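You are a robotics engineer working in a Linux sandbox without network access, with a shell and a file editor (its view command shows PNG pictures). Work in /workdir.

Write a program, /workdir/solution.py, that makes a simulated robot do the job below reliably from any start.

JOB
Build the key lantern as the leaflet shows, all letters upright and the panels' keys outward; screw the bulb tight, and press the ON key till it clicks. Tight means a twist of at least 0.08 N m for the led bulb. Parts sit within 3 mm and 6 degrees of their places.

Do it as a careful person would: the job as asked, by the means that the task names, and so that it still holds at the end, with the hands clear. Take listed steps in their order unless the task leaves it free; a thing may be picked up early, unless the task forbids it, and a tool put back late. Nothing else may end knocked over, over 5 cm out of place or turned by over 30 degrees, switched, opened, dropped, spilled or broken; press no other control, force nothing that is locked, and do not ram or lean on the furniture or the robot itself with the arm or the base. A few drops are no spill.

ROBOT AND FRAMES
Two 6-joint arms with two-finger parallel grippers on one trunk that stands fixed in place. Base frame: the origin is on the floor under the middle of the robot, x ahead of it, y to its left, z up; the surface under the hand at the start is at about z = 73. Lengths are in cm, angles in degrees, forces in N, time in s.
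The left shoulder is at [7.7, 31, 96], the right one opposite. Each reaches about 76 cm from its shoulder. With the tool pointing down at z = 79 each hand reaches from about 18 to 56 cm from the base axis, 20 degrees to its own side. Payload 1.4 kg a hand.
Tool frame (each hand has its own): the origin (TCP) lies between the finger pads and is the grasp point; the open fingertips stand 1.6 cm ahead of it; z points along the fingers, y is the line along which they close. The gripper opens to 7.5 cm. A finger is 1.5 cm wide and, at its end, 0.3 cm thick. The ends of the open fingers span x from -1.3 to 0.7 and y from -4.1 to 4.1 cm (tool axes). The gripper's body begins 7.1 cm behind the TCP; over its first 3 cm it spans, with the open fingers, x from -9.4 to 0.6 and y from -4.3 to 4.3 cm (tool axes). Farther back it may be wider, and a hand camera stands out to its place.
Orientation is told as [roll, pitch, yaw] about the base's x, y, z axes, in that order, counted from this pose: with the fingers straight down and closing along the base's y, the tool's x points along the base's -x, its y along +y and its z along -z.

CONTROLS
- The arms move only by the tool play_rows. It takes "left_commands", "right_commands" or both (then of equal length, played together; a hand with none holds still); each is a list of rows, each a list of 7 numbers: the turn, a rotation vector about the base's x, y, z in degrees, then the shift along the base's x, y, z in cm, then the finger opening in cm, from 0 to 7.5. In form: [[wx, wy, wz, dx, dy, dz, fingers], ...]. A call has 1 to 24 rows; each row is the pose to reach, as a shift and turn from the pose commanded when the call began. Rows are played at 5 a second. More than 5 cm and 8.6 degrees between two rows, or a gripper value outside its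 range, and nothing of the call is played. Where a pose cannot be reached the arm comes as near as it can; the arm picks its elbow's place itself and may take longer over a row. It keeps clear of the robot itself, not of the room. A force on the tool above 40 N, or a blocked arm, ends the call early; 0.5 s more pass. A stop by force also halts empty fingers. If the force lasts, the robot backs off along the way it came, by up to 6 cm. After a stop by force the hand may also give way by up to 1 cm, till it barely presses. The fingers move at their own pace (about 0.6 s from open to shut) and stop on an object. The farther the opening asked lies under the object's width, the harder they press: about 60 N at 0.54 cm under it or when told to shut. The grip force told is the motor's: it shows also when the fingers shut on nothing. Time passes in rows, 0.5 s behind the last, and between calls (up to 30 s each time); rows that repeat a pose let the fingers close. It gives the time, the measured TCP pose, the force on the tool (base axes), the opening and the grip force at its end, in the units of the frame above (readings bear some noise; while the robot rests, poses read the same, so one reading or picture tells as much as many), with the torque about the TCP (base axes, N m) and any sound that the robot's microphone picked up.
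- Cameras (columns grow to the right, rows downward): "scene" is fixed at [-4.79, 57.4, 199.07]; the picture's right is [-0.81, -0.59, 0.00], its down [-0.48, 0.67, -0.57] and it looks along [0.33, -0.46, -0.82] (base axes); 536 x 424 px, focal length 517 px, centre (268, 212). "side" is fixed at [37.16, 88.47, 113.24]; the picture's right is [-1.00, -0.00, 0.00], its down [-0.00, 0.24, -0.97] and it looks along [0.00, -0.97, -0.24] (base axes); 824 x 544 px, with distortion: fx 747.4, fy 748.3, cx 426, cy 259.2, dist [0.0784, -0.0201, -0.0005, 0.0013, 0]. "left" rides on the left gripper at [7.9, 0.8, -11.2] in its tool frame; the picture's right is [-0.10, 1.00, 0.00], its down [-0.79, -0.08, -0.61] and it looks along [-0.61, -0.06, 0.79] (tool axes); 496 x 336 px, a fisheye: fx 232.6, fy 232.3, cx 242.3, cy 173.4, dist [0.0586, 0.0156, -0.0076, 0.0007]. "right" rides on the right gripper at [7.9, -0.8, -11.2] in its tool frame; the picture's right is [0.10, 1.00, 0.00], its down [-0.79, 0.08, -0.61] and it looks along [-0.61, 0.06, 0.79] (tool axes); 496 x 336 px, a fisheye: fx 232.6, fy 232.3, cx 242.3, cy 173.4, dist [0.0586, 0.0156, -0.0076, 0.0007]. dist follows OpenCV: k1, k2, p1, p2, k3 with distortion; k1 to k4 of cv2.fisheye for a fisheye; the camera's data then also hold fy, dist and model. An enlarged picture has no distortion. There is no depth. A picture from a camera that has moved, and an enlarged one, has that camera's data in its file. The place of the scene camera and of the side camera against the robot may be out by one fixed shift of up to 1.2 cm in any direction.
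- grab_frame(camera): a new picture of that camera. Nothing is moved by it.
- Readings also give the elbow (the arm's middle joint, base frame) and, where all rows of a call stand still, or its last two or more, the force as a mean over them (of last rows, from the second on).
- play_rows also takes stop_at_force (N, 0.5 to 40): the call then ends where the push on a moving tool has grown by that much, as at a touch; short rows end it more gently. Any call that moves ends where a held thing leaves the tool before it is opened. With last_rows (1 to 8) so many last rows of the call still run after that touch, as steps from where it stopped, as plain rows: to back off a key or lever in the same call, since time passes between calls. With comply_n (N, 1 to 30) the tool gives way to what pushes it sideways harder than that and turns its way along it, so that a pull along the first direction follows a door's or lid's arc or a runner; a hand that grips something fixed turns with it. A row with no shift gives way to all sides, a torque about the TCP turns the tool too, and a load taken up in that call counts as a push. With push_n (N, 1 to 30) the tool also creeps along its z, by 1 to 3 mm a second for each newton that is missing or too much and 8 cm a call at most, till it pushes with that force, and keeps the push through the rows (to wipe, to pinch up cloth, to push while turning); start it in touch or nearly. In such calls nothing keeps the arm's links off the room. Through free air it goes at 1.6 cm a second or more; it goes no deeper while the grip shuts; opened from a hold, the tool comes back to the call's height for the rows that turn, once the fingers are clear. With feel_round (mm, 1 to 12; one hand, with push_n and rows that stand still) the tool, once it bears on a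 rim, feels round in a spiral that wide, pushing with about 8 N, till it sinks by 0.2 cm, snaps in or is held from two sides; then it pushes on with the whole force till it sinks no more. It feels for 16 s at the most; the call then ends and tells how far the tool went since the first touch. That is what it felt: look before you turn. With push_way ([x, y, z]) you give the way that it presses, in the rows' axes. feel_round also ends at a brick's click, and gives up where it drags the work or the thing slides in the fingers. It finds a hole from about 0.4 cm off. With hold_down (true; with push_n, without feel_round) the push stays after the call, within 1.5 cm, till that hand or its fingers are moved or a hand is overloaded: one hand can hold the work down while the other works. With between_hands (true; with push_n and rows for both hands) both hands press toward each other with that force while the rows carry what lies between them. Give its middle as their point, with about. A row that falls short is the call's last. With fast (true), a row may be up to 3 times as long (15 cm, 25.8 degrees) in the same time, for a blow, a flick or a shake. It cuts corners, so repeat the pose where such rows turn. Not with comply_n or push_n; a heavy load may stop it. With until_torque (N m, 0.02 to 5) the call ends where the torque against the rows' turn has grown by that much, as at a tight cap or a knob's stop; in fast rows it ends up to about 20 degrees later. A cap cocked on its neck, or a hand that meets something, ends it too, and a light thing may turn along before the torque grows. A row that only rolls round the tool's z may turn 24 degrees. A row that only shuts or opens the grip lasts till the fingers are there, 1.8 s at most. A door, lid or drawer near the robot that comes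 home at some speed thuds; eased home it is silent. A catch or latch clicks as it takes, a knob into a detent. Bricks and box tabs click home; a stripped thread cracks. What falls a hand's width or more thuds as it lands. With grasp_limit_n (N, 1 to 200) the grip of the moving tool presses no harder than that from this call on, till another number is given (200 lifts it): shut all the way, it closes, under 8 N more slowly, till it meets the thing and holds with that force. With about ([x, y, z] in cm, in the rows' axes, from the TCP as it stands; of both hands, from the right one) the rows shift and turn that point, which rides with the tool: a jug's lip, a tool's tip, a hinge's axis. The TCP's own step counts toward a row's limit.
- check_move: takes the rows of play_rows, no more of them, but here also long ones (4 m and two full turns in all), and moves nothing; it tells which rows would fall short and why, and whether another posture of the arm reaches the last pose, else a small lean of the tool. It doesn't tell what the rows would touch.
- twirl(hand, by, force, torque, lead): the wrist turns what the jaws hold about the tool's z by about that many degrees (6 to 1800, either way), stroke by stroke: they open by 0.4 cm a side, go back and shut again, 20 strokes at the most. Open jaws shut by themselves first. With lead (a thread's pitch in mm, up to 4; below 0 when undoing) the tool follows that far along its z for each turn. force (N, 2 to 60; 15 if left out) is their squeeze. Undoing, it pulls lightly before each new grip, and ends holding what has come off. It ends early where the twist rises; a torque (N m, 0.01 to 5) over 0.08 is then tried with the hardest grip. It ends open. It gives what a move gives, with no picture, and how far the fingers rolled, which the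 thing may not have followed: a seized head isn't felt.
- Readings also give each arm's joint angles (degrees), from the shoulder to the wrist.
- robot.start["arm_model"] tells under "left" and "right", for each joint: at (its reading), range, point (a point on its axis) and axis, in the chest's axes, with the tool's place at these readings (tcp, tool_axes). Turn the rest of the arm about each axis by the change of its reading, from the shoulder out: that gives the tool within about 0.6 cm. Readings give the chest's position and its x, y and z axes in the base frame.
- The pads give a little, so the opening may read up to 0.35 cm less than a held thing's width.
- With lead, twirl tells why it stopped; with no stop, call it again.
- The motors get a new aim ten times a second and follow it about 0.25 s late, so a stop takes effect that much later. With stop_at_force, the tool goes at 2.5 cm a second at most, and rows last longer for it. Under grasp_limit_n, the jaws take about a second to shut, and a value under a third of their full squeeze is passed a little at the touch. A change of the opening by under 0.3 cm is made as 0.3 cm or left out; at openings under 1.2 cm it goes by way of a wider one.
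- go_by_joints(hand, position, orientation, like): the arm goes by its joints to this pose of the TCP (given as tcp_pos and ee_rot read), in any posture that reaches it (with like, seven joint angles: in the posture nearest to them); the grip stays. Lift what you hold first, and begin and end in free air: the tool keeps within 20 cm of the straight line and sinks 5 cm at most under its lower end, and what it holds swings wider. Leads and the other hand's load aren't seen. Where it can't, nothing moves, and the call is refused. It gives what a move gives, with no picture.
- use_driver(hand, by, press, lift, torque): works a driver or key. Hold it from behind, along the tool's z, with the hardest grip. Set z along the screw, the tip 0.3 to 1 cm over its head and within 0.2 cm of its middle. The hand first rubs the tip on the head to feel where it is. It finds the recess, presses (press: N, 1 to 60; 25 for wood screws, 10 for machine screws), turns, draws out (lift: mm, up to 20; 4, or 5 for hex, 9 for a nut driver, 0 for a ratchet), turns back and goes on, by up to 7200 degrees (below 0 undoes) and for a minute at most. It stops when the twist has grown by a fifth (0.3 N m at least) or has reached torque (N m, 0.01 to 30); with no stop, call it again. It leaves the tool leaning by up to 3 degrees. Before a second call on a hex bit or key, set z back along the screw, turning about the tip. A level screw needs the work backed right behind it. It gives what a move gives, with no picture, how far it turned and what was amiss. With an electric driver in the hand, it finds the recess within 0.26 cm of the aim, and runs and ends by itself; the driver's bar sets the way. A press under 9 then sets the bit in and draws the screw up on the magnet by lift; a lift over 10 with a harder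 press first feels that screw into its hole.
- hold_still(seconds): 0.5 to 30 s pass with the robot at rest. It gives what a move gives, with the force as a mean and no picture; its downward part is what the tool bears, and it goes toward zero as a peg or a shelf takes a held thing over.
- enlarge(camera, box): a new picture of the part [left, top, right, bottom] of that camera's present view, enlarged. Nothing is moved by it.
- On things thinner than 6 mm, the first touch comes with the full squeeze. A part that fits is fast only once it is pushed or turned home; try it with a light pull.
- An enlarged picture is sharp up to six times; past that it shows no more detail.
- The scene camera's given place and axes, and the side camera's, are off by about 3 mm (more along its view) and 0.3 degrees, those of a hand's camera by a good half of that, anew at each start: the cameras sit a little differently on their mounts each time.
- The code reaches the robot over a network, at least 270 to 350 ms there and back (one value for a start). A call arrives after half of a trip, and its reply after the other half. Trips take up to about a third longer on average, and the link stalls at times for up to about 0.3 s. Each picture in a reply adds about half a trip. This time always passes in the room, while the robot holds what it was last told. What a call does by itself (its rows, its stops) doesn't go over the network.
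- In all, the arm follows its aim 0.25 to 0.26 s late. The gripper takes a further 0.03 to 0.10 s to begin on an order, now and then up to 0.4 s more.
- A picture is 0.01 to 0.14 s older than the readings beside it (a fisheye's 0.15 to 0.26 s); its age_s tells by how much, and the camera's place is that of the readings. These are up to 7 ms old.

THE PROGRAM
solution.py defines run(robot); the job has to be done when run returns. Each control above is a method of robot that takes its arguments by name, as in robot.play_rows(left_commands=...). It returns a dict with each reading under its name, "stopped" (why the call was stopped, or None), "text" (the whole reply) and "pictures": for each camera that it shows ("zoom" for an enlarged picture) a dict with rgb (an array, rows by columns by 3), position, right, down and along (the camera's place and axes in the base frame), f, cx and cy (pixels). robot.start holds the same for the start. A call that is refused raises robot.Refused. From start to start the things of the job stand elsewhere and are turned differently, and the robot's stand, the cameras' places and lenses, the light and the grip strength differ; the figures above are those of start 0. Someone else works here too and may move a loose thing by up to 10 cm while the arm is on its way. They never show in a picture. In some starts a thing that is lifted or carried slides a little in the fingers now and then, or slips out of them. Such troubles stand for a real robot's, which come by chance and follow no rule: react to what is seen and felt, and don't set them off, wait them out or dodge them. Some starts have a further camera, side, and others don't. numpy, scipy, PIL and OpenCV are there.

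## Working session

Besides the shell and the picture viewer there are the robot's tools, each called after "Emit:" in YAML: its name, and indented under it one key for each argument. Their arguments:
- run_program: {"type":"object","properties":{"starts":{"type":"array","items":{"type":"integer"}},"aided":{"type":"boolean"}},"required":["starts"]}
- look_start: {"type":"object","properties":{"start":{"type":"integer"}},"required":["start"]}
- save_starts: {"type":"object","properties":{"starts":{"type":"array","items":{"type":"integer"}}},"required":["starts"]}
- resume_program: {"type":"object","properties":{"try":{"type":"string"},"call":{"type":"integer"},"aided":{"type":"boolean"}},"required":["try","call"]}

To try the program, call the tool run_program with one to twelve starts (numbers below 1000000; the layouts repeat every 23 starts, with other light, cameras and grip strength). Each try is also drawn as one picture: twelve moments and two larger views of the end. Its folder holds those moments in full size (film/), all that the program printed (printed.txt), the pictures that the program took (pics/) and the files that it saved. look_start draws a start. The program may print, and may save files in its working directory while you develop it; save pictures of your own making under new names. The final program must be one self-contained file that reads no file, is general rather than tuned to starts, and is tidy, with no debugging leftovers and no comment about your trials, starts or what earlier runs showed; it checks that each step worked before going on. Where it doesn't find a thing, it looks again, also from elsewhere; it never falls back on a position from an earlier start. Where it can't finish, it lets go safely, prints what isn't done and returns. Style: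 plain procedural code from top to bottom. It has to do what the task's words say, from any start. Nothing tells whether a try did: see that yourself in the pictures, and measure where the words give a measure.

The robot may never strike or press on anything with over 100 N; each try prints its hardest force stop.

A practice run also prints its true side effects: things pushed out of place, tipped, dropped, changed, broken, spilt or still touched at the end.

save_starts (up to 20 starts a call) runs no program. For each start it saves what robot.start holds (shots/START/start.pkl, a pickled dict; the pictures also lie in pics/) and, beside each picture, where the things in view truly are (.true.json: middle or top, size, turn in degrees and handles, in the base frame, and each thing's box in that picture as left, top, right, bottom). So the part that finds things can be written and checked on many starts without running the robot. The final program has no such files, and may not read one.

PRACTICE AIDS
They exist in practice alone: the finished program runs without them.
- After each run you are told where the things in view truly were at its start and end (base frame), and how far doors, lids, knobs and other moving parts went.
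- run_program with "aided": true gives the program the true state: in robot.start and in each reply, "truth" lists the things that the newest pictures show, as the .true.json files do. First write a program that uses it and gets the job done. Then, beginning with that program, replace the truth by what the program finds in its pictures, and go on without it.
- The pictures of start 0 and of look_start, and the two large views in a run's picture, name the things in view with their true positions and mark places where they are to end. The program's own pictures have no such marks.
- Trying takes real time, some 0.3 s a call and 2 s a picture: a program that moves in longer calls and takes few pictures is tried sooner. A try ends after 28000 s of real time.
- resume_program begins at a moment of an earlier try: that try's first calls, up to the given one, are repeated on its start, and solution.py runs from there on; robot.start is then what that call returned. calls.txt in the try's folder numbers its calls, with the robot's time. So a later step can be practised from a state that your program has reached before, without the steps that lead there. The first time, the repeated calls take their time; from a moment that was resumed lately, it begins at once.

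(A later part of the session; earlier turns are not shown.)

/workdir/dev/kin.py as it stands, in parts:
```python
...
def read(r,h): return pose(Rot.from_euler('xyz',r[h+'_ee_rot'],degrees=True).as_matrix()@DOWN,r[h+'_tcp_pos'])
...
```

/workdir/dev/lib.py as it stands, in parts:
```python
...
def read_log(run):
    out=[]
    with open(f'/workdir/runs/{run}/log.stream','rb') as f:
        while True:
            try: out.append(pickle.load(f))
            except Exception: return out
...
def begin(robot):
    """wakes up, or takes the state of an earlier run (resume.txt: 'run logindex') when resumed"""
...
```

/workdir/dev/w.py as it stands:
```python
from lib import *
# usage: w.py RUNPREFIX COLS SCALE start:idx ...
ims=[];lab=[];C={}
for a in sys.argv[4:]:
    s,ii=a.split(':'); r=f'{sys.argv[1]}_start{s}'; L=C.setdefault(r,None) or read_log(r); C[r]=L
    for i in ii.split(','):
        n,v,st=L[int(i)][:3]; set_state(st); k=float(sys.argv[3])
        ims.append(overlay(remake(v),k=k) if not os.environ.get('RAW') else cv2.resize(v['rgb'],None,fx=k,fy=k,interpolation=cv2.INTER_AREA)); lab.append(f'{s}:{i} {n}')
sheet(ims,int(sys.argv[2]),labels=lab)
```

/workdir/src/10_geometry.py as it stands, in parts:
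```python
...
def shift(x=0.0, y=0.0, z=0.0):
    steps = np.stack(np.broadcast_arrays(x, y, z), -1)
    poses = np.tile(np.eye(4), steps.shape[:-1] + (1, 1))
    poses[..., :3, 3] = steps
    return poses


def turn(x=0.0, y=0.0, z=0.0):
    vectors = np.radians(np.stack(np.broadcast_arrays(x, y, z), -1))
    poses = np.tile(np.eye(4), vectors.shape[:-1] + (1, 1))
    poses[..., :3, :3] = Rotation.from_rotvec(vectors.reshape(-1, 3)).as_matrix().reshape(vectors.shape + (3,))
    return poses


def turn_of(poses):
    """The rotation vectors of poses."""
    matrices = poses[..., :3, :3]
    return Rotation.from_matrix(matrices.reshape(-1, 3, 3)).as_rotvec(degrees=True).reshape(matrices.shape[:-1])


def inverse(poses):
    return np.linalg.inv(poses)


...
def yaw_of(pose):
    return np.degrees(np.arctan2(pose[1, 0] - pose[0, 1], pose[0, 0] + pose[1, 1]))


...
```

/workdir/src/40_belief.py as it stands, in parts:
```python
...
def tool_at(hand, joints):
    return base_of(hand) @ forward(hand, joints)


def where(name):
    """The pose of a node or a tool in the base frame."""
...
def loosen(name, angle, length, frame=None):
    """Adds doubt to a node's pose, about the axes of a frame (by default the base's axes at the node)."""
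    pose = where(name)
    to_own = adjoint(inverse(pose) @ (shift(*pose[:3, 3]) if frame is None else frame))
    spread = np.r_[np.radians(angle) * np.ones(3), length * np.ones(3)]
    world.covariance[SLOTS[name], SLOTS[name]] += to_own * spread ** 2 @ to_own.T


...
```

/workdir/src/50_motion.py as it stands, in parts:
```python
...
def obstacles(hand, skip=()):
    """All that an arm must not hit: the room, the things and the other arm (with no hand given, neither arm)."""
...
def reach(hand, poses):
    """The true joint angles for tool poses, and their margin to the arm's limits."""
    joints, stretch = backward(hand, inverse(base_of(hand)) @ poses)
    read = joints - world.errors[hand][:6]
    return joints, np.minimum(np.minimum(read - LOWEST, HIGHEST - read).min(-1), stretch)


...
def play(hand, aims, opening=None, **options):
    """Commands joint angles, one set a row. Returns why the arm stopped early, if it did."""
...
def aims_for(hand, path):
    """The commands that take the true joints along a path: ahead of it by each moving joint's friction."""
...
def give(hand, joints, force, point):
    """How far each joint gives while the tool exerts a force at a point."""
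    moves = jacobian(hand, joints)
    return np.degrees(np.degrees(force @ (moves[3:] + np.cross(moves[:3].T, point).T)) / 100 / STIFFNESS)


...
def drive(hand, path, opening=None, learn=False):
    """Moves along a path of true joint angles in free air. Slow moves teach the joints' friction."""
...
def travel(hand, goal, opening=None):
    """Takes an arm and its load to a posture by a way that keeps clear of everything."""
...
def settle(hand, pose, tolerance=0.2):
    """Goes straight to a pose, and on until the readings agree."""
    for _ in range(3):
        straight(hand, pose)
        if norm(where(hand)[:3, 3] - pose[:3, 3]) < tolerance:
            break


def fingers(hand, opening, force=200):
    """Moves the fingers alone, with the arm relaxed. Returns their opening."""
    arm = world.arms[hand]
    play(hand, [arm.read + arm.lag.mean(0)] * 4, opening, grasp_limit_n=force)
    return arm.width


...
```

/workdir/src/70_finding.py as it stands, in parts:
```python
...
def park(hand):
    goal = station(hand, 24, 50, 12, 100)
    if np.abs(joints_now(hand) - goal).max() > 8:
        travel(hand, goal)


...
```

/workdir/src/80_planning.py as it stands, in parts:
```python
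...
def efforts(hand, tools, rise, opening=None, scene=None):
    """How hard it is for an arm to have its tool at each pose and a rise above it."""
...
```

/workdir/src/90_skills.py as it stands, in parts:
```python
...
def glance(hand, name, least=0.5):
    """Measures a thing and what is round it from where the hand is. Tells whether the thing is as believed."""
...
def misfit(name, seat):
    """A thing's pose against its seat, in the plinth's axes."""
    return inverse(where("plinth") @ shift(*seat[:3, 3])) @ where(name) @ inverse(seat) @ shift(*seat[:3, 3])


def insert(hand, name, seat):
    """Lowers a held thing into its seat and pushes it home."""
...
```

```bash
cd /workdir; grep -v -e "glance.*True" runs/026_start3/log.txt | cut -c1-200; grep -n -e heard -e twirl -e stopped runs/026_start3/texts.txt | sed 's/t: .*tool.s z of//' | cut -c1-400
```

```text
  2 c90 t=150 pressed  (8, '0.0, 1.0]]', array([ 0.2 ,  0.13, -0.35]))
  3 c91 t=152 pressed  (16, '0.0, 1.0]]\nheard: snap', array([ 0.18,  0.22, -0.47]))
  5 c94 t=155 pressed keycap [-0.03  0.03  0.08  0.86  1.02 -1.81]
  6 c97 t=163 identify bulb [0.84 7.11 7.11]
  7 c97 t=163 plan bulb ('left', 19, 42, False)
 10 c105 t=176 closed bulb [ 3.29 -0.02  0.14 -0.06 -0.31 -0.01 -0.11]
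 12 c107 t=178 onward bulb (np.int64(16), np.float64(7.0))
 14 c112 t=189 hover bulb [ 0.08 -0.03  1.49  0.08 -0.16 -0.    2.5  -0.6  -0.1 ]
 16 c113 t=189 seen bulb [ 0.08 -0.03  1.53  0.03 -0.16  0.03  2.5  -0.6  -0.1 ]
 17 c116 t=193 hover bulb [ 0.17 -0.03  1.46 -0.11 -0.32  0.12  0.8  -1.2  -1.  ]
 18 c117 t=196 landed bulb [ 0.02  0.08  0.47  0.12  0.81  1.03  1.4  -0.4   2.  ]
 20 c118 t=196 seen bulb [-0.03  0.06  0.45  0.08  1.03  0.97  1.4  -0.4   2.  ]
 21 c119 t=200 pushed bulb [-0.12  0.    0.37  0.21  1.01  0.84  0.3   1.5   5.8 ]
 23 c123 t=205 left bulb [ 0.02  0.01  0.5  -0.16  0.52  0.68  0.9  -0.2  -1.  ]
 24 c123 t=205 done bulb 
 27 c130 t=263 twirled bulb (array([ 0.05, -0.03,  0.23]), np.float64(10.773251938496381), array([ 0.55,  1.42, -2.37]), np.float64(13.171365500270335), array([ 44.67,  48.74,  77.92,  55.18,  91.01, 
 29 c133 t=299 twirled bulb (array([ 0.  , -0.04, -0.04]), np.float64(9.743349794775307), array([ 0.  ,  0.9 , -1.09]), np.float64(12.244110739154056), array([ 43.02,  55.66,  67.64,  59.02,  90.61, -
 31 c136 t=354 twirled bulb (array([-0.01, -0.01, -0.1 ]), np.float64(10.918455102026833), array([0.86, 0.91, 0.62]), np.float64(12.054834940469783), array([ 42.55,  56.8 ,  63.51,  60.16,  90.74, -20
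 33 c139 t=358 twirled bulb (array([-0.01, -0.02, -0.1 ]), np.float64(11.537141763714882), array([-0.01,  0.01, -0.  ]), np.float64(12.12110290200487), array([ 42.56,  56.77,  63.53,  60.18,  90.74, -
 34 c140 t=360 screwed  
 35 c142 t=364 identify tube [0.54 4.56 4.56]
 36 c144 t=369 identify tube [0.54 4.41 4.41]
 37 c147 t=375 wide right 
 38 c149 t=378 wide right 
 39 c151 t=381 wide right 
 40 c153 t=385 wide right 
 41 c156 t=394 wide left 
 42 c157 t=394 identify tube [ 0.99 16.59 16.59]
 43 c159 t=399 identify tube [0.57 6.25 6.25]
 44 c161 t=403 identify tube [0.55 5.38 5.38]
 45 c163 t=403 identify tube [ 0.96 26.99 26.99]
 46 c165 t=410 identify tube [ 0.95 26.34 26.34]
 47 c165 t=410 plan tube ('left', 10, 20, False)
 50 c172 t=424 closed tube [ 4.93 -0.12  0.07 -0.16 -0.27 -0.3   0.25]
 52 c174 t=426 onward tube (np.int64(2), np.float64(5.0))
 54 c177 t=434 hover tube [ 0.1  -0.    1.41  0.01  0.06 -0.12  0.   -0.2   1.3 ]
 56 c178 t=434 seen tube [ 0.28  0.09  1.43 -0.01 -0.06  0.18  0.   -0.2   1.3 ]
 57 c181 t=438 hover tube [ 0.02  0.    1.25  0.   -0.11 -0.09 -0.6   0.8  -1.5 ]
 58 c182 t=441 landed tube [ 0.01  0.14  0.08  0.25  0.13  0.02 -1.   -0.4   3.9 ]
 60 c183 t=441 seen tube [-0.03  0.06  0.1   0.19  0.14  0.07 -1.   -0.4   3.9 ]
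 61 c184 t=445 pushed tube [-0.1   0.15 -0.01  0.21  0.2   0.04 -0.3   0.8   6.5 ]
 63 c188 t=450 left tube [ 0.15 -0.01  0.1  -0.09 -0.01  0.29 -0.5   0.   -1.5 ]
 64 c188 t=450 done tube 
 65 c188 t=450 plan post 1 ('right', 10, 23, False)
 68 c195 t=465 closed post 1 [ 1.73 -0.03  0.01  0.04 -0.09  0.1  -0.26]
 70 c197 t=467 onward post 1 (np.int64(0), np.float64(5.0))
 72 c201 t=474 hover post 1 [ 0.19 -0.07  2.69  0.09 -0.25 -0.08  1.   -0.4   0.1 ]
 74 c202 t=474 seen post 1 [ 0.33 -0.35  2.69  0.09 -0.3  -0.43  1.   -0.4   0.1 ]
 75 c204 t=477 hover post 1 [ 0.03  0.04  2.42 -0.01 -0.04  0.07 -0.1   0.5   0.9 ]
 76 c205 t=480 landed post 1 [ 0.18  0.15  1.78  0.15 -0.45  0.16 -1.3  -0.4   3.9 ]
 78 c206 t=480 seen post 1 [ 0.17  0.12  1.76  0.02 -0.63  0.27 -1.3  -0.4   3.9 ]
 79 c209 t=485 hover post 1 [-0.36 -0.05  2.38 -0.18  0.51 -0.01 -0.1  -0.4   0.5 ]
 81 c210 t=485 seen post 1 [-0.45  0.04  2.42 -0.01  0.71  0.13 -0.1  -0.4   0.5 ]
 82 c213 t=489 hover post 1 [ 0.1   0.18  2.55  0.05 -0.25  0.18  1.3   0.4   0.7 ]
 83 c214 t=492 landed post 1 [ 0.05  0.08  1.19  0.01 -0.04  0.11  0.2   0.1   0.6 ]
 85 c215 t=492 seen post 1 [ 0.03  0.01  1.07 -0.19  0.    0.03  0.2   0.1   0.6 ]
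 86 c216 t=497 pushed post 1 [-0.    0.07 -0.15  0.04  0.07  0.15 -0.4  -0.2   8.7 ]
 88 c220 t=502 left post 1 [ 0.05  0.04 -0.03 -0.01  0.15 -0.2  -0.1  -0.2  -1.9 ]
 89 c220 t=502 done post 1 
 90 c220 t=502 plan post 2 ('right', 10, 24, False)
 93 c229 t=516 closed post 2 [ 1.73 -0.16  0.    0.02  0.01 -0.37 -0.09]
 95 c231 t=518 onward post 2 (np.int64(0), np.float64(5.0))
 97 c236 t=527 hover post 2 [-0.04  0.02  2.62  0.13  0.01  0.02  0.4   1.4  -1.9 ]
 99 c237 t=527 seen post 2 [ 0.    0.15  2.63  0.2  -0.11  0.24  0.4   1.4  -1.9 ]
100 c240 t=531 hover post 2 [-0.28 -0.03  2.26 -0.06  0.55  0.13 -0.7  -0.9  -0.3 ]
101 c241 t=534 landed post 2 [ 0.11 -0.1   1.84  0.06 -0.37 -0.13 -0.4   0.1   4.4 ]
103 c242 t=534 seen post 2 [ 0.09 -0.12  1.84 -0.06 -0.41 -0.11 -0.4   0.1   4.4 ]
104 c244 t=537 hover post 2 [ 0.04 -0.01  2.67  0.13 -0.21 -0.05 -0.1   0.9   0.6 ]
106 c245 t=537 seen post 2 [-0.07  0.05  2.57  0.27  0.   -0.02 -0.1   0.9   0.6 ]
107 c247 t=540 hover post 2 [ 0.03  0.09  2.44  0.26 -0.05 -0.02  0.   -0.7  -0.3 ]
108 c248 t=543 landed post 2 [-0.06 -0.03  1.78 -0.01  0.01 -0.07 -0.8   0.1   5.  ]
110 c249 t=543 seen post 2 [ 0.05 -0.08  1.82 -0.1  -0.31 -0.13 -0.8   0.1   5.  ]
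111 c250 t=545 hover post 2 [ 0.02  0.04  2.61  0.13 -0.09 -0.02  0.3   0.9  -1.5 ]
113 c251 t=545 seen post 2 [-0.12  0.06  2.57  0.16  0.13 -0.01  0.3   0.9  -1.5 ]
114 c253 t=548 hover post 2 [-0.05  0.06  2.37  0.2   0.1  -0.03 -0.9  -1.2  -0.9 ]
115 c254 t=551 landed post 2 [ 0.05 -0.01  1.28  0.    0.04 -0.18  0.2   0.4   0.7 ]
117 c255 t=551 seen post 2 [-0.02 -0.03  1.22 -0.08  0.01 -0.09  0.2   0.4   0.7 ]
118 c256 t=556 pushed post 2 [-0.11  0.01 -0.02 -0.09  0.3  -0.07  0.    0.   12.4 ]
120 c260 t=560 left post 2 [-0.05  0.01  0.09 -0.06 -0.12  0.14  0.2   0.2  -2.2 ]
121 c260 t=560 done post 2 
122 c260 t=560 plan post 3 ('right', 13, 29, False)
125 c269 t=575 closed post 3 [ 1.73 -0.18 -0.07 -0.12  0.1  -0.39  0.07]
127 c271 t=578 onward post 3 (np.int64(0), np.float64(7.0))
129 c277 t=589 hover post 3 [ 0.01  0.    2.62 -0.2  -0.03 -0.07 -2.7  -0.3  -1.5 ]
131 c278 t=589 seen post 3 [ 0.1  -0.17  2.61 -0.34 -0.08  0.04 -2.7  -0.3  -1.5 ]
132 c281 t=594 hover post 3 [-0.16 -0.01  2.22 -0.29  0.25  0.01 -0.5  -0.2  -1.7 ]
133 c282 t=597 landed post 3 [ 0.1  -0.08  1.88  0.19 -0.02 -0.04 -0.8  -0.3   5.8 ]
135 c283 t=597 seen post 3 [ 0.11 -0.25  1.92  0.09 -0.01 -0.03 -0.8  -0.3   5.8 ]
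136 c285 t=600 hover post 3 [-0.1  -0.1   2.46  0.05  0.4  -0.17  1.3  -0.1  -0.3 ]
138 c286 t=600 seen post 3 [-0.02 -0.28  2.39  0.04  0.38 -0.26  1.3  -0.1  -0.3 ]
139 c287 t=602 hover post 3 [-0.11  0.05  2.44 -0.    0.29 -0.06  2.3   1.1   0.3 ]
140 c288 t=605 landed post 3 [-0.04  0.1   1.51  0.3  -0.07  0.48 -0.2   0.9   1.9 ]
142 c289 t=605 seen post 3 [-0.02  0.06  1.47  0.32 -0.15  0.74 -0.2   0.9   1.9 ]
143 c290 t=610 pushed post 3 [-0.05  0.11 -0.15  0.16  0.02 -0.15 -2.2  -0.9   6.2 ]
145 c294 t=615 left post 3 [-0.04  0.27 -0.09  0.53  0.09  0.9  -0.4   0.   -1.7 ]
146 c294 t=615 done post 3 
147 c294 t=615 plan post 4 ('right', 12, 29, False)
150 c302 t=629 closed post 4 [ 1.73 -0.23  0.03 -0.14  0.05 -0.46 -0.09]
152 c304 t=631 onward post 4 (np.int64(0), np.float64(6.0))
154 c309 t=642 hover post 4 [-0.01  0.11  2.5  -0.09 -0.01  0.11 -1.2  -1.5  -0.1 ]
156 c310 t=642 seen post 4 [ 0.11 -0.24  2.44 -0.24  0.13 -0.2  -1.2  -1.5  -0.1 ]
157 c313 t=646 hover post 4 [-0.1  -0.18  2.39 -0.24  0.05  0.07 -1.6  -1.8   0.2 ]
158 c314 t=649 landed post 4 [-0.05  0.16  1.38  0.3   0.21 -0.08  0.7   0.2   1.1 ]
160 c315 t=649 seen post 4 [-0.04  0.08  1.36  0.48  0.22  0.11  0.7   0.2   1.1 ]
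161 c316 t=654 pushed post 4 [-0.1   0.2  -0.09  0.07  0.46 -0.22  0.9   0.4  11.6 ]
163 c320 t=659 left post 4 [-0.01  0.15 -0.13 -0.51  0.26 -0.31  0.3   0.6  -0.1 ]
164 c320 t=659 done post 4 
165 c320 t=659 plan panel 1 ('right', 19, 45, False)
168 c330 t=674 closed panel 1 [ 0.32 -0.37  0.11 -0.07  0.08 -0.37 -0.19]
170 c332 t=676 onward panel 1 (np.int64(0), np.float64(8.0))
172 c337 t=686 hover panel 1 [-0.15 -0.02 11.79 -0.06  0.18  0.24 -0.7  -0.4  -1.6 ]
174 c338 t=686 seen panel 1 [-0.25 -0.07 11.61 -0.25  0.47  0.36 -0.7  -0.4  -1.6 ]
175 c341 t=690 hover panel 1 [-0.11  0.06 11.56  0.04  0.13  0.13 -0.3  -0.3  -0.9 ]
176 c342 t=693 landed panel 1 [-0.32 -0.13  9.81 -0.79  0.93  0.21 -1.   -0.6  -0.3 ]
178 c343 t=693 seen panel 1 [-0.24 -0.19  9.79 -0.88  0.68  0.18 -1.   -0.6  -0.3 ]
179 c345 t=702 pushed panel 1 [ 0.09  0.23  0.08  0.39 -0.04 -0.11 -1.5  -0.4   6.5 ]
181 c349 t=707 left panel 1 [-0.07 -0.16  0.07  2.51 -1.13  1.41  0.    0.2  -0.8 ]
182 c349 t=707 done panel 1 
183 c349 t=707 plan panel 2 ('left', 12, 25, False)
186 c359 t=728 closed panel 2 [ 0.32  0.02 -0.03  0.05 -0.04 -0.01  0.14]
188 c361 t=729 onward panel 2 (np.int64(0), np.float64(6.0))
190 c364 t=737 hover panel 2 [ 0.07  0.01 11.89  0.04 -0.33 -0.16  1.2  -3.2   1.2 ]
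192 c365 t=737 seen panel 2 [ 0.11 -0.01 11.96 -0.03 -0.41 -0.18  1.2  -3.2   1.2 ]
193 c368 t=741 hover panel 2 [ 0.11  0.07 11.71  0.01 -0.18  0.07 -0.5   0.2  -1.9 ]
194 c369 t=744 landed panel 2 [-0.2   0.27 10.32  0.54  0.27 -0.04  1.7  -1.1  -0.7 ]
196 c370 t=744 seen panel 2 [-0.01  0.31 10.33  0.57  0.11 -0.11  1.7  -1.1  -0.7 ]
197 c372 t=753 pushed panel 2 [-0.03  0.07 -0.08  0.18  0.1   0.51 -0.1   0.    6.9 ]
199 c376 t=758 left panel 2 [ 0.05  0.01  0.1   0.06 -0.29 -0.18  0.3  -0.2  -2.1 ]
200 c376 t=758 done panel 2 
201 c376 t=758 plan panel 3 ('left', 27, 30, False)
204 c384 t=774 closed panel 3 [ 0.32  0.06  0.04  0.3  -0.2  -0.1  -0.09]
206 c386 t=775 onward panel 3 (np.int64(0), np.float64(11.0))
208 c392 t=789 hover panel 3 [ 0.07  0.01 12.3  -0.45 -0.47  0.08 -2.5   2.2   1.  ]
210 c393 t=789 seen panel 3 [ 0.06 -0.06 12.38 -0.41 -0.6   0.09 -2.5   2.2   1.  ]
211 c396 t=793 hover panel 3 [ 0.22 -0.04 12.36 -0.61 -0.72  0.2   1.1  -0.5   6.4 ]
212 c397 t=796 landed panel 3 [ 0.18 -0.09 12.32 -1.17 -1.11  0.16  2.2  -1.    6.5 ]
214 c398 t=796 seen panel 3 [ 0.16 -0.17 12.43 -1.16 -1.28  0.17  2.2  -1.    6.5 ]
215 c399 t=798 hover panel 3 [ 0.12 -0.01 11.83  0.04 -0.22 -0.12 -4.3   2.2  -2.1 ]
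217 c400 t=798 seen panel 3 [ 0.23  0.03 11.83  0.11 -0.25  0.06 -4.3   2.2  -2.1 ]
218 c403 t=803 hover panel 3 [-0.02  0.05 11.31  0.31  0.13  0.08  1.8  -1.9   0.2 ]
219 c404 t=806 landed panel 3 [-0.13  0.24 10.22  0.42  0.33 -0.05  3.1  -1.6  -0.1 ]
221 c405 t=806 seen panel 3 [-0.06  0.16 10.17  0.36  0.39  0.02  3.1  -1.6  -0.1 ]
222 c407 t=815 pushed panel 3 [-0.13 -0.07 -0.06 -0.01  0.15  0.07  0.6   0.8   6.3 ]
224 c411 t=820 left panel 3 [ 0.03 -0.09  0.02  0.01  0.03 -0.17  0.5   0.4  -2.  ]
225 c411 t=820 done panel 3 
226 c411 t=820 plan panel 4 ('left', 28, 55, False)
229 c420 t=834 closed panel 4 [ 0.32 -0.03  0.07 -0.04 -0.08  0.37  0.1 ]
231 c422 t=836 onward panel 4 (np.int64(0), np.float64(14.0))
233 c428 t=849 hover panel 4 [-0.09  0.04 12.07 -0.15 -0.08 -0.05 -1.    3.1  -1.2 ]
235 c429 t=849 seen panel 4 [-0.11  0.06 12.11 -0.07 -0.04 -0.09 -1.    3.1  -1.2 ]
236 c430 t=851 hover panel 4 [-0.02  0.07 11.62 -0.07 -0.03 -0.05 -0.6   0.3  -0.3 ]
237 c431 t=854 landed panel 4 [-0.09  0.09 10.71  0.2   0.08 -0.12  0.8  -2.1   0.7 ]
239 c432 t=854 seen panel 4 [-0.15  0.07 10.72  0.19  0.19 -0.11  0.8  -2.1   0.7 ]
240 c434 t=863 pushed panel 4 [-0.06 -0.   -0.02 -0.13 -0.05  0.01 -0.8   0.9   5.8 ]
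242 c438 t=868 left panel 4 [-0.02  0.11  0.18 -0.05 -0.51 -1.93  0.3  -0.3  -1.8 ]
243 c438 t=868 done panel 4 
244 c442 t=879 identify frame [ 0.76 33.47 33.47]
245 c442 t=879 plan frame ('right', 9, 1, False)
248 c451 t=891 closed frame [ 2.72  0.25  0.08  0.2   0.17  0.23 -0.31]
250 c453 t=892 onward frame (np.int64(3), np.float64(4.0))
252 c458 t=904 hover frame [ 0.05  0.21  1.78  0.23 -0.34  0.08 -1.1  -0.4  -0.7 ]
254 c459 t=904 seen frame [-0.01  0.04  1.69  0.12 -0.01  0.08 -1.1  -0.4  -0.7 ]
255 c462 t=908 hover frame [-0.07  0.03  1.48 -0.03  0.1   0.19  0.6  -1.3  -1.5 ]
256 c463 t=912 landed frame [-0.09  0.15  0.27  0.29  0.34 -0.17 -1.    0.1   0.7 ]
258 c464 t=912 seen frame [-0.03 -0.08  0.24  0.08  0.36 -0.2  -1.    0.1   0.7 ]
259 c465 t=916 pushed frame [-0.17  0.16 -0.    0.13  0.42  0.04  0.1  -0.4  11.9 ]
261 c469 t=920 left frame [-0.02 -0.01  0.06  0.01  1.22  0.18  0.1  -0.5  -1.3 ]
262 c469 t=920 done frame 
263 c471 t=926 identify roof [ 0.79 33.01 33.01]
264 c471 t=926 plan roof ('right', 8, 16, False)
267 c477 t=934 closed roof [ 1.66 -0.21  0.01  0.05  0.03 -0.03 -0.19]
269 c479 t=935 onward roof (np.int64(1), np.float64(4.0))
271 c482 t=943 hover roof [-0.04  0.08  1.4  -0.08  0.09  0.05  2.2   2.3   0.6 ]
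273 c483 t=943 seen roof [ 0.08 -0.06  1.43  0.15 -0.09 -0.2   2.2   2.3   0.6 ]
274 c485 t=946 hover roof [ 0.    0.01  1.16  0.02 -0.11 -0.05  1.6   0.8  -0.1 ]
275 c486 t=949 landed roof [-0.05 -0.02  0.08 -0.12  0.14 -0.07 -0.1  -0.5   2.1 ]
277 c487 t=949 seen roof [-0.08 -0.01  0.1   0.14  0.19 -0.05 -0.1  -0.5   2.1 ]
278 c488 t=953 pushed roof [-0.    0.03  0.21  0.2   0.06  0.02  0.7  -0.1   5.8 ]
280 c492 t=958 left roof [-0.08 -0.01  0.07 -0.01  0.3   0.03  0.   -0.3  -1.2 ]
281 c492 t=958 done roof 
282 c494 t=964 glance keycap False
283 c498 t=969 glance keycap False
284 c500 t=974 pressed  (8, '0.0, 1.0]]', array([ 0.04,  0.04, -0.11]))
285 c501 t=976 pressed  (16, '2, -0.0001, 1.0]]', array([ 0.04,  0.1 , -0.18]))
286 c502 t=978 pressed  (22, '3, -0.0001, 1.0]]', array([ 0.06,  0.11, -0.24]))
287 c503 t=981 pressed  (28, '4, -0.0002, 1.0]]', array([ 0.07,  0.13, -0.31]))
288 c506 t=984 glance keycap False
289 c506 t=984 pressed keycap [-0.02  0.02  0.03  0.53  0.74 -1.62]
12:91 play_rows {'push_n': 16} [8] : [30.0, -210.0] | heard: snap
49:128 twirl {'hand': 'right', 'by': 400, 'force': 15, 'torque': 0.12, 'lead': 2.0} [] t: 262.2 | left_tcp_pos: [20.76, 48.71, 100.03] | left_ee_rot: [-0.8, -13.8, 48.0] | left_force: [0.5, -0.3, -0.9] | left_mean force: [0.62, 0.28, 0.38] | left_torque: [0.0, -0.02, 0.02] | left_gripper_width: 4.48 | left_grip_force: 0.0 | right_tcp_pos: [39.03, -3.16, 80.26] | right_ee_rot: [-0.2, 1.5, 100.7] | 
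52:131 twirl {'hand': 'right', 'by': 400, 'force': 15, 'torque': 0.12, 'lead': 2.0} [] t: 298.2 | left_tcp_pos: [20.69, 48.69, 100.03] | left_ee_rot: [-0.7, -13.8, 48.0] | left_force: [-0.1, 0.0, 0.0] | left_mean force: [0.56, 0.48, -0.06] | left_torque: [0.0, -0.02, 0.03] | left_gripper_width: 4.48 | left_grip_force: 0.1 | right_tcp_pos: [39.22, -2.38, 79.07] | right_ee_rot: [-0.5, 1.5, 67.9] | r
55:134 twirl {'hand': 'right', 'by': 400, 'force': 15, 'torque': 0.12, 'lead': 2.0} [] t: 352.7 | left_tcp_pos: [20.63, 48.67, 100.04] | left_ee_rot: [-0.6, -13.8, 48.0] | left_force: [0.2, 1.1, 0.5] | left_mean force: [0.16, 0.22, 0.2] | left_torque: [-0.01, 0.0, 0.01] | left_gripper_width: 4.48 | left_grip_force: 0.0 | right_tcp_pos: [39.9, -1.39, 79.73] | right_ee_rot: [-1.3, -0.1, 61.3] | righ
58:137 twirl {'hand': 'right', 'by': 400, 'force': 15, 'torque': 0.12, 'lead': 2.0} [] t: 356.6 | left_tcp_pos: [20.62, 48.67, 100.04] | left_ee_rot: [-0.6, -13.8, 48.0] | left_force: [0.0, 0.3, -0.2] | left_mean force: [0.15, 0.1, -0.12] | left_torque: [-0.01, -0.01, 0.01] | left_gripper_width: 4.48 | left_grip_force: 0.1 | right_tcp_pos: [39.92, -1.39, 79.75] | right_ee_rot: [-1.3, -0.2, 61.3] |
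```

View /workdir/runs/026_start3/film.png

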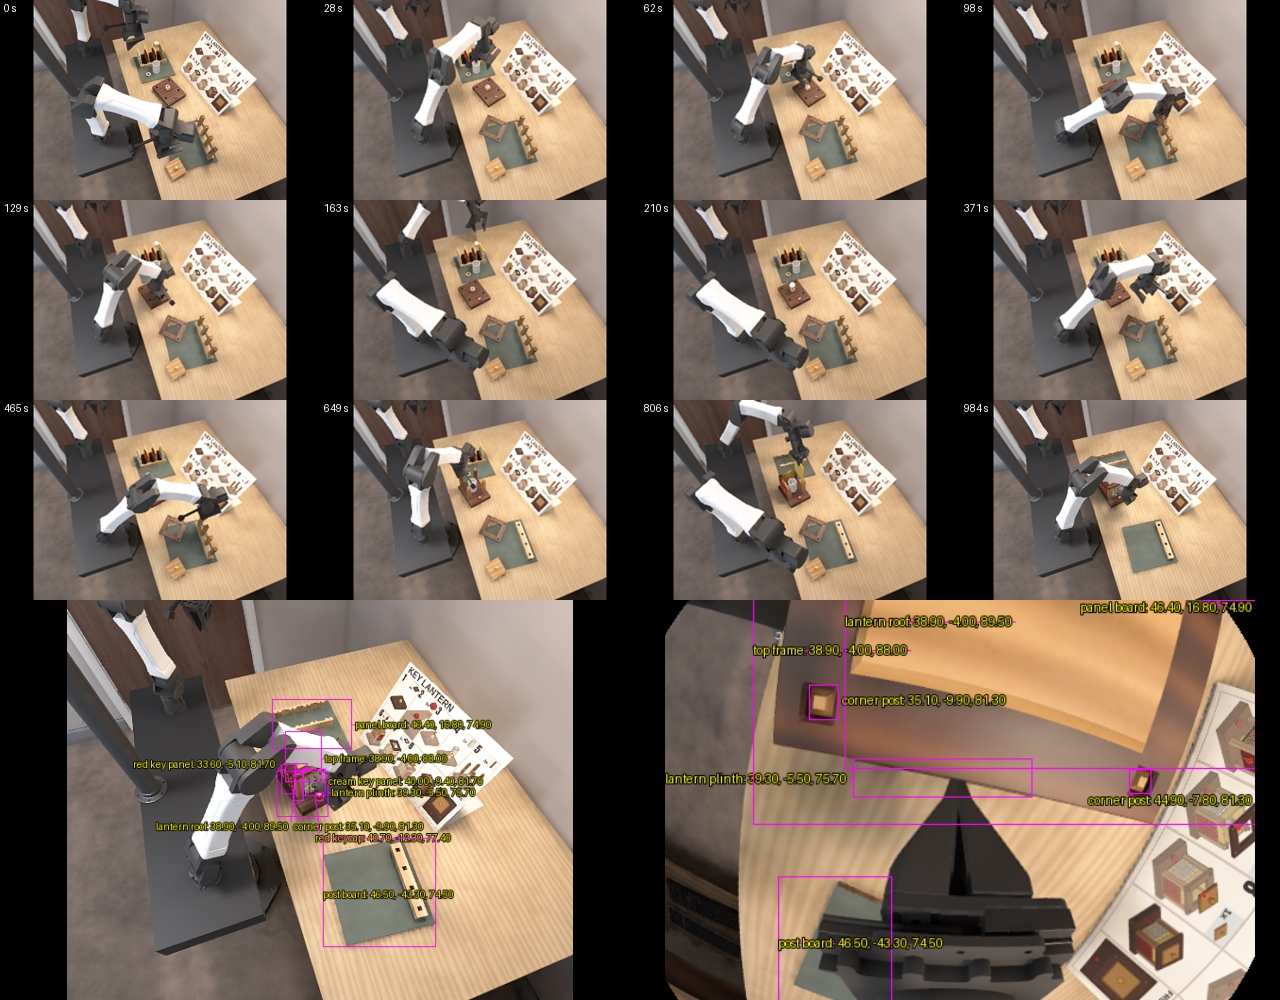

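```bash
cd /workdir; grep -e twirl runs/026_start3/texts.txt | sed 's/t: .*right_tcp_pos//' | cut -c1-900; python - <<'EOF'
import sys,re; sys.path.insert(0,'dev')
from lib import *
L=read_log('026_start3')
for i in (22,25,26,28,30,32): print(i,[(t['name'][:8],t['centre'],t['yaw'],t['tilt'],t['foot_top_z']) for t in L[i][5] if 'bulb' in t['name'] or 'plinth' in t['name']], [k for t in L[i][5] for k in t if k not in ('name','centre','size','yaw','tilt','foot_top_z')])
EOF
cd dev; python w.py 026 4 0.7 3:22,25,26,32,35,36,43,44
```

```text
128 twirl {'hand': 'right', 'by': 400, 'force': 15, 'torque': 0.12, 'lead': 2.0} [] : [39.03, -3.16, 80.26] | right_ee_rot: [-0.2, 1.5, 100.7] | right_force: [-1.3, -1.5, -0.6] | right_mean force: [-1.4, -1.7, -1.11] | right_torque: [0.04, 0.01, 0.01] | right_gripper_width: 5.18 | right_grip_force: 0.0 | fingers rolled: 400.0 | strokes: 4
131 twirl {'hand': 'right', 'by': 400, 'force': 15, 'torque': 0.12, 'lead': 2.0} [] : [39.22, -2.38, 79.07] | right_ee_rot: [-0.5, 1.5, 67.9] | right_force: [-1.0, -1.6, 0.1] | right_mean force: [-1.3, -1.59, -0.3] | right_torque: [-0.01, 0.01, 0.01] | right_gripper_width: 4.72 | right_grip_force: 0.0 | fingers rolled: 400.0 | strokes: 4
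134 twirl {'hand': 'right', 'by': 400, 'force': 15, 'torque': 0.12, 'lead': 2.0} [] : [39.9, -1.39, 79.73] | right_ee_rot: [-1.3, -0.1, 61.3] | right_force: [-0.4, -1.5, 0.9] | right_mean force: [-0.75, -0.82, 0.35] | right_torque: [0.02, -0.01, 0.01] | right_gripper_width: 0.09 | right_grip_force: 0.2 | fingers rolled: 59.0 | strokes: 1 | stopped: the grip shut on nothing
137 twirl {'hand': 'right', 'by': 400, 'force': 15, 'torque': 0.12, 'lead': 2.0} [] : [39.92, -1.39, 79.75] | right_ee_rot: [-1.3, -0.2, 61.3] | right_force: [-1.2, -0.3, -0.1] | right_mean force: [0.14, -0.13, 0.12] | right_torque: [0.02, 0.0, -0.01] | right_gripper_width: 0.09 | right_grip_force: 0.0 | fingers rolled: 0.0 | strokes: 0 | stopped: the jaws are shut, and hold nothing
22 [('lantern ', [38.9, -6.5, 75.7], 12.0, 0, [73.0, 78.4]), ('led bulb', [38.5, -5.0, 80.8], -45.0, 0, [77.9, 83.7])] []
25 [('lantern ', [38.9, -6.5, 75.7], 12.0, 0, [73.0, 78.4]), ('led bulb', [38.5, -5.0, 80.8], -45.0, 0, [77.9, 83.7])] []
26 [('lantern ', [39.2, -5.6, 75.7], 13.0, 0, [73.0, 78.4]), ('led bulb', [38.8, -4.0, 80.5], -63.0, 0, [77.6, 83.4])] []
28 [('lantern ', [39.3, -5.6, 75.7], 12.0, 0, [73.0, 78.4]), ('led bulb', [39.0, -4.0, 80.2], -84.0, 0, [77.3, 83.1])] []
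30 [('lantern ', [39.3, -5.5, 75.7], 12.0, 0, [73.0, 78.4]), ('led bulb', [39.0, -4.0, 80.1], -150.0, 0, [77.2, 83.1])] []
32 [('lantern ', [39.3, -5.5, 75.7], 12.0, 0, [73.0, 78.4]), ('led bulb', [39.0, -4.0, 80.1], -150.0, 0, [77.2, 83.1])] []
```

View /workdir/m.png

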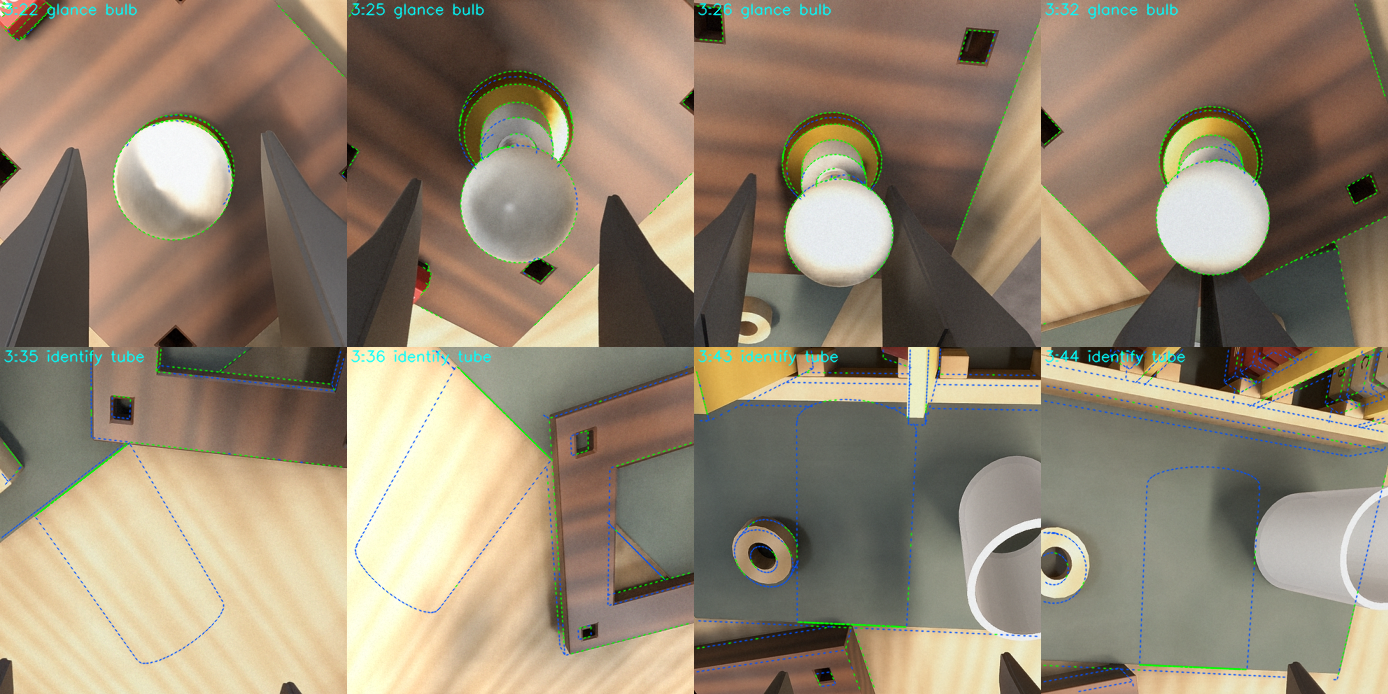

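```bash
cd /workdir
echo "026_start3 24" > resume.txt; cat > solution.py <<'EOF'
import sys,os; sys.path.insert(0,'/workdir/dev')
import lib
from lib import *
import traceback
def run(robot):
    resumed=begin(robot); t=time.process_time()
    try:
        spins=np.arange(0,720,8)
        def tools(z,sp): return where('plinth')@shift(z=z)@turn(z=-sp)@DOWN@shift(z=-.3)
        best=None
        for hand in HANDS:
            ok=efforts(hand,tools(5.5,spins),3,5,obstacles(None,['bulb']))<22
            runs=[np.argmin(np.r_[ok[i:i+25],False]) for i in range(45)]
            i=int(np.argmax(runs)); print(hand,runs[i]*8)
            if best is None or runs[i]>len(best[1]): best=(hand,spins[i:i+runs[i]])
        hand,sp=best
        park(OTHER[hand]); travel(hand,reach(hand,tools(9,sp[0]))[0],5.2)
        for k in range(7):
            glance(hand,'bulb'); z=5.3+misfit('bulb',SEATS['bulb'][0])[2,3]
            settle(hand,tools(z,sp[0])); fingers(hand,0,12)
            path=reach(hand,tools(z-.28*(sp-sp[0])/360,sp))[0]
            chunks=[path[1:]] if k<3 else np.array_split(path[1:],6)
            for c in chunks:
                st=play(hand,aims_for(hand,np.r_[c,c[-1:],c[-1:]])+give(hand,c[-1],np.array([0,0,-2]),where(hand)[:3,3]))
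                r=world.notes['reply']; e=inverse(tool_at(hand,c[-1]))@where(hand)
                print(k,st,r[hand+'_torque'],r[hand+'_force'],e[:3,3],turn_of(e),r[hand+'_gripper_width'],[l for l in r['text'].splitlines() if 'heard' in l])
            fingers(hand,5.2); loosen('bulb',.2,(.03,.03,.15)); loosen('plinth',(0,0,5),(.2,.2,0)); glance(hand,'bulb')
            print('   ->',misfit('bulb',SEATS['bulb'][0])[:3,3],yaw_of(where('plinth')),where('plinth')[:2,3],[(t['centre'],t['yaw']) for t in world.notes['reply']['truth'] if 'bulb' in t['name'] or 'plinth' in t['name']])
            drive(hand,reach(hand,tools(z,sp[::-1]))[0])
    except Exception: traceback.print_exc(file=sys.stdout)
EOF
```

```text
(no output)
```

Emit:
resume_program:
  try: "runs/026_start3"
  call: 123
  aided: true

```text
start 3: the program ran to its end; ended at 385 s after 83 calls; force stops 0; side effects: none; picture: runs/027_start3/film.png
truly, at the start (base frame, cm): lantern plinth middle [48.5, -8.3, 75.7], turned 17.0 degrees; frosted tube middle [46.5, 11.3, 77.9], turned -24.0 degrees; corner post middle [56.1, -35.9, 81.1], turned 84.0 degrees; corner post middle [55.5, -41.5, 81.1], turned -6.0 degrees; corner post middle [54.9, -47.0, 81.1], turned 84.0 degrees; corner post middle [54.3, -52.6, 81.1], turned 174.0 degrees; cream key panel middle [37.6, 21.9, 79.4], turned -91.0 degrees; red key panel middle [43.0, 21.9, 79.4], turned -91.0 degrees; cream key panel middle [53.8, 21.7, 79.4], turned -91.0 degrees; red key panel middle [48.4, 21.8, 79.4], turned -91.0 degrees; top frame middle [42.0, -32.3, 74.5], turned 45.0 degrees; lantern roof middle [35.1, -53.0, 75.5], turned 9.0 degrees; led bulb middle [56.1, 36.9, 74.4], turned -99.0 degrees; red keycap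 middle [57.5, -32.5, 74.6], turned -23.0 degrees; post board middle [46.5, -43.3, 74.5], turned -96.0 degrees; panel board middle [46.3, 16.8, 74.9], turned -91.0 degrees
truly, at the end (base frame, cm): lantern plinth middle [38.9, -6.5, 75.7], turned 11.0 degrees; frosted tube middle [46.5, 11.3, 77.9], turned -24.0 degrees; corner post middle [56.0, -35.8, 81.1], turned 85.0 degrees; corner post middle [55.4, -41.4, 81.1], turned -6.0 degrees; corner post middle [54.8, -47.0, 81.1], turned 84.0 degrees; corner post middle [54.3, -52.5, 81.1], turned 174.0 degrees; cream key panel middle [37.6, 21.9, 79.4], turned -91.0 degrees; red key panel middle [43.0, 21.9, 79.4], turned -91.0 degrees; cream key panel middle [53.8, 21.7, 79.4], turned -91.0 degrees; red key panel middle [48.4, 21.8, 79.4], turned -91.0 degrees; top frame middle [41.9, -32.3, 74.5], turned 45.0 degrees; lantern roof middle [35.0, -53.0, 75.5], turned 9.0 degrees; led bulb middle [38.6, -5.0, 79.9], turned -47.0 degrees; red keycap middle [40.2, -13.3, 77.4], turned 9.0 degrees; panel board middle [46.3, 16.8, 74.9], turned -91.0 degrees; lantern leaflet middle [75.9, -11.2, 86.3], turned -80.0 degrees
 [-0.29  0.08 -0.51] 3.35 []
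3 None [-0.02, 0.12, 0.05] [-1.2, -1.7, 2.3] [ 0.08  0.12 -0.11] [-0.23  0.48 -0.26] 3.35 []
3 None [0.04, 0.01, 0.07] [-1.2, -1.1, 2.1] [ 0.13  0.1  -0.08] [-0.28  0.61 -0.15] 3.35 []
3 None [0.0, 0.03, 0.09] [1.6, 1.3, 1.7] [ 0.17  0.03 -0.05] [-0.12 -0.09 -0.35] 3.35 []
3 None [0.04, 0.0, 0.03] [0.7, 0.8, 1.4] [ 0.14 -0.01 -0.04] [-0.21  0.28 -0.15] 3.35 []
   -> [-0.03  0.04 -0.13] 13.052482282992534 [38.55 -4.94] [([38.9, -6.5, 75.7], 12.0), ([38.5, -5.0, 80.2], -90.0)]
4 None [-0.08, 0.2, 0.04] [-0.9, -2.2, 2.8] [-0.03  0.07 -0.04] [-0.48  0.08 -0.55] 3.35 []
4 None [-0.05, 0.15, 0.08] [-1.4, -1.0, 1.1] [ 0.14  0.1  -0.04] [-0.53  0.44 -0.23] 3.35 []
4 None [0.04, 0.08, 0.02] [-2.2, -1.9, 1.9] [0.2  0.1  0.01] [-0.37  0.43 -0.13] 3.35 []
4 None [0.18, 0.04, 0.03] [-2.7, -2.5, 1.5] [ 0.25  0.07 -0.  ] [-0.27  0.81 -0.22] 3.35 []
4 None [0.21, -0.06, 0.04] [1.1, 0.5, 2.1] [0.21 0.   0.01] [ 0.19  0.69 -0.42] 3.35 []
4 None [0.12, -0.17, 0.09] [1.1, 1.1, 0.9] [ 0.18 -0.04  0.07] [ 0.2   0.1  -0.67] 3.35 []
   -> [-0.03  0.05 -0.28] 13.233548028581328 [38.54 -4.87] [([38.9, -6.5, 75.7], 12.0), ([38.5, -5.0, 80.0], 78.0)]
5 None [0.0, 0.08, 0.03] [-0.8, -2.3, 2.3] [-0.07  0.16 -0.02] [-0.43 -0.11 -0.24] 3.29 []
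5 None [-0.07, 0.31, 0.05] [-1.2, -1.3, 1.5] [ 0.15  0.14 -0.05] [-0.22  0.41 -0.58] 3.29 []
5 None [-0.07, 0.03, 0.05] [-2.2, -0.8, 3.3] [ 0.23  0.17 -0.01] [-0.35  0.44 -0.37] 3.29 []
5 None [0.05, 0.03, 0.27] [-1.7, -1.1, 1.9] [ 0.27  0.04 -0.02] [-0.05  0.84 -1.82] 3.29 []
5 None [-0.01, 0.0, 0.16] [1.9, 1.7, 2.2] [ 0.21 -0.04 -0.02] [ 0.02  0.29 -1.42] 3.31 []
5 None [-0.03, 0.08, 0.29] [2.5, 1.6, 2.0] [ 0.14 -0.04  0.  ] [-0.03 -0.03 -1.77] 3.31 []
   -> [-0.03  0.04 -0.38] 11.576922225694076 [38.63 -4.93] [([38.9, -6.5, 75.7], 11.0), ([38.6, -5.0, 79.9], -47.0)]
6 None [0.06, -0.02, 0.19] [-2.6, -2.4, 1.8] [-0.16  0.11  0.  ] [-0.47 -0.04 -1.06] 3.35 []
6 None [0.01, 0.04, 0.14] [-2.8, -2.2, 0.9] [ 0.23  0.19 -0.04] [-0.14  0.71 -0.9 ] 3.35 []
6 None [0.02, 0.02, 0.18] [-2.1, -0.8, 0.6] [ 0.21  0.19 -0.06] [-0.46  0.45 -0.98] 3.33 []
6 None [0.0, 0.05, 0.23] [-0.6, 0.4, 5.0] [ 0.49  0.1  -0.07] [ 0.19  1.09 -1.62] 3.31 []
6 None [0.02, 0.0, 0.18] [1.2, 1.3, 0.9] [ 0.32  0.01 -0.02] [-0.27  0.38 -1.26] 3.31 []
6 None [0.0, -0.01, 0.33] [1.4, 1.4, 1.7] [ 0.22 -0.07 -0.04] [-0.1   0.01 -1.66] 3.31 []
   -> [-0.03  0.04 -0.39] 11.400936774893754 [38.62 -4.88] [([38.9, -6.5, 75.7], 11.0), ([38.6, -5.0, 79.9], -47.0)]
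```

```bash
cd /workdir; head -8 runs/027_start3/printed.txt; tail -2 runs/027_start3/log.txt; echo "027_start3 13" > resume.txt; python - <<'EOF'
s=open('/workdir/solution.py').read()
s=s.replace("range(7)","(20,30,45,70)").replace("fingers(hand,0,12)","fingers(hand,0,k)").replace("i+runs[i]]","i+8]").replace("path[1:],6","path[1:],3").replace("tools(9,sp[0])","tools(7,sp[0])").replace(".28*","0*")
open('/workdir/solution.py','w').write(s)
EOF
```

```text
left 88
right 200
0 None [-0.01, -0.08, 0.04] [0.2, 1.9, 2.1] [ 0.44  0.04 -0.  ] [-0.19  0.93 -0.73] 3.31 []
   -> [ 0.02 -0.    0.27] 13.16813341001609 [38.49 -4.83] [([38.9, -6.5, 75.7], 13.0), ([38.5, -5.0, 80.6], 124.0)]
1 None [0.24, -0.19, 0.01] [0.5, 0.7, 1.4] [ 0.03 -0.03  0.09] [ 0.12  0.17 -0.58] 3.37 []
   -> [0.02 0.   0.11] 13.15851674398239 [38.56 -4.93] [([38.9, -6.5, 75.7], 13.0), ([38.5, -5.0, 80.5], -67.0)]
2 None [0.14, -0.11, 0.02] [2.0, 0.3, 0.9] [ 0.23 -0.04  0.01] [ 0.2   0.41 -0.65] 3.28 []
   -> [ 0.01  0.01 -0.01] 13.20386581950214 [38.51 -4.92] [([38.9, -6.5, 75.7], 13.0), ([38.5, -5.0, 80.3], 101.0)]
 12 c194 t=358 glance bulb True
 13 c204 t=377 glance bulb True
```

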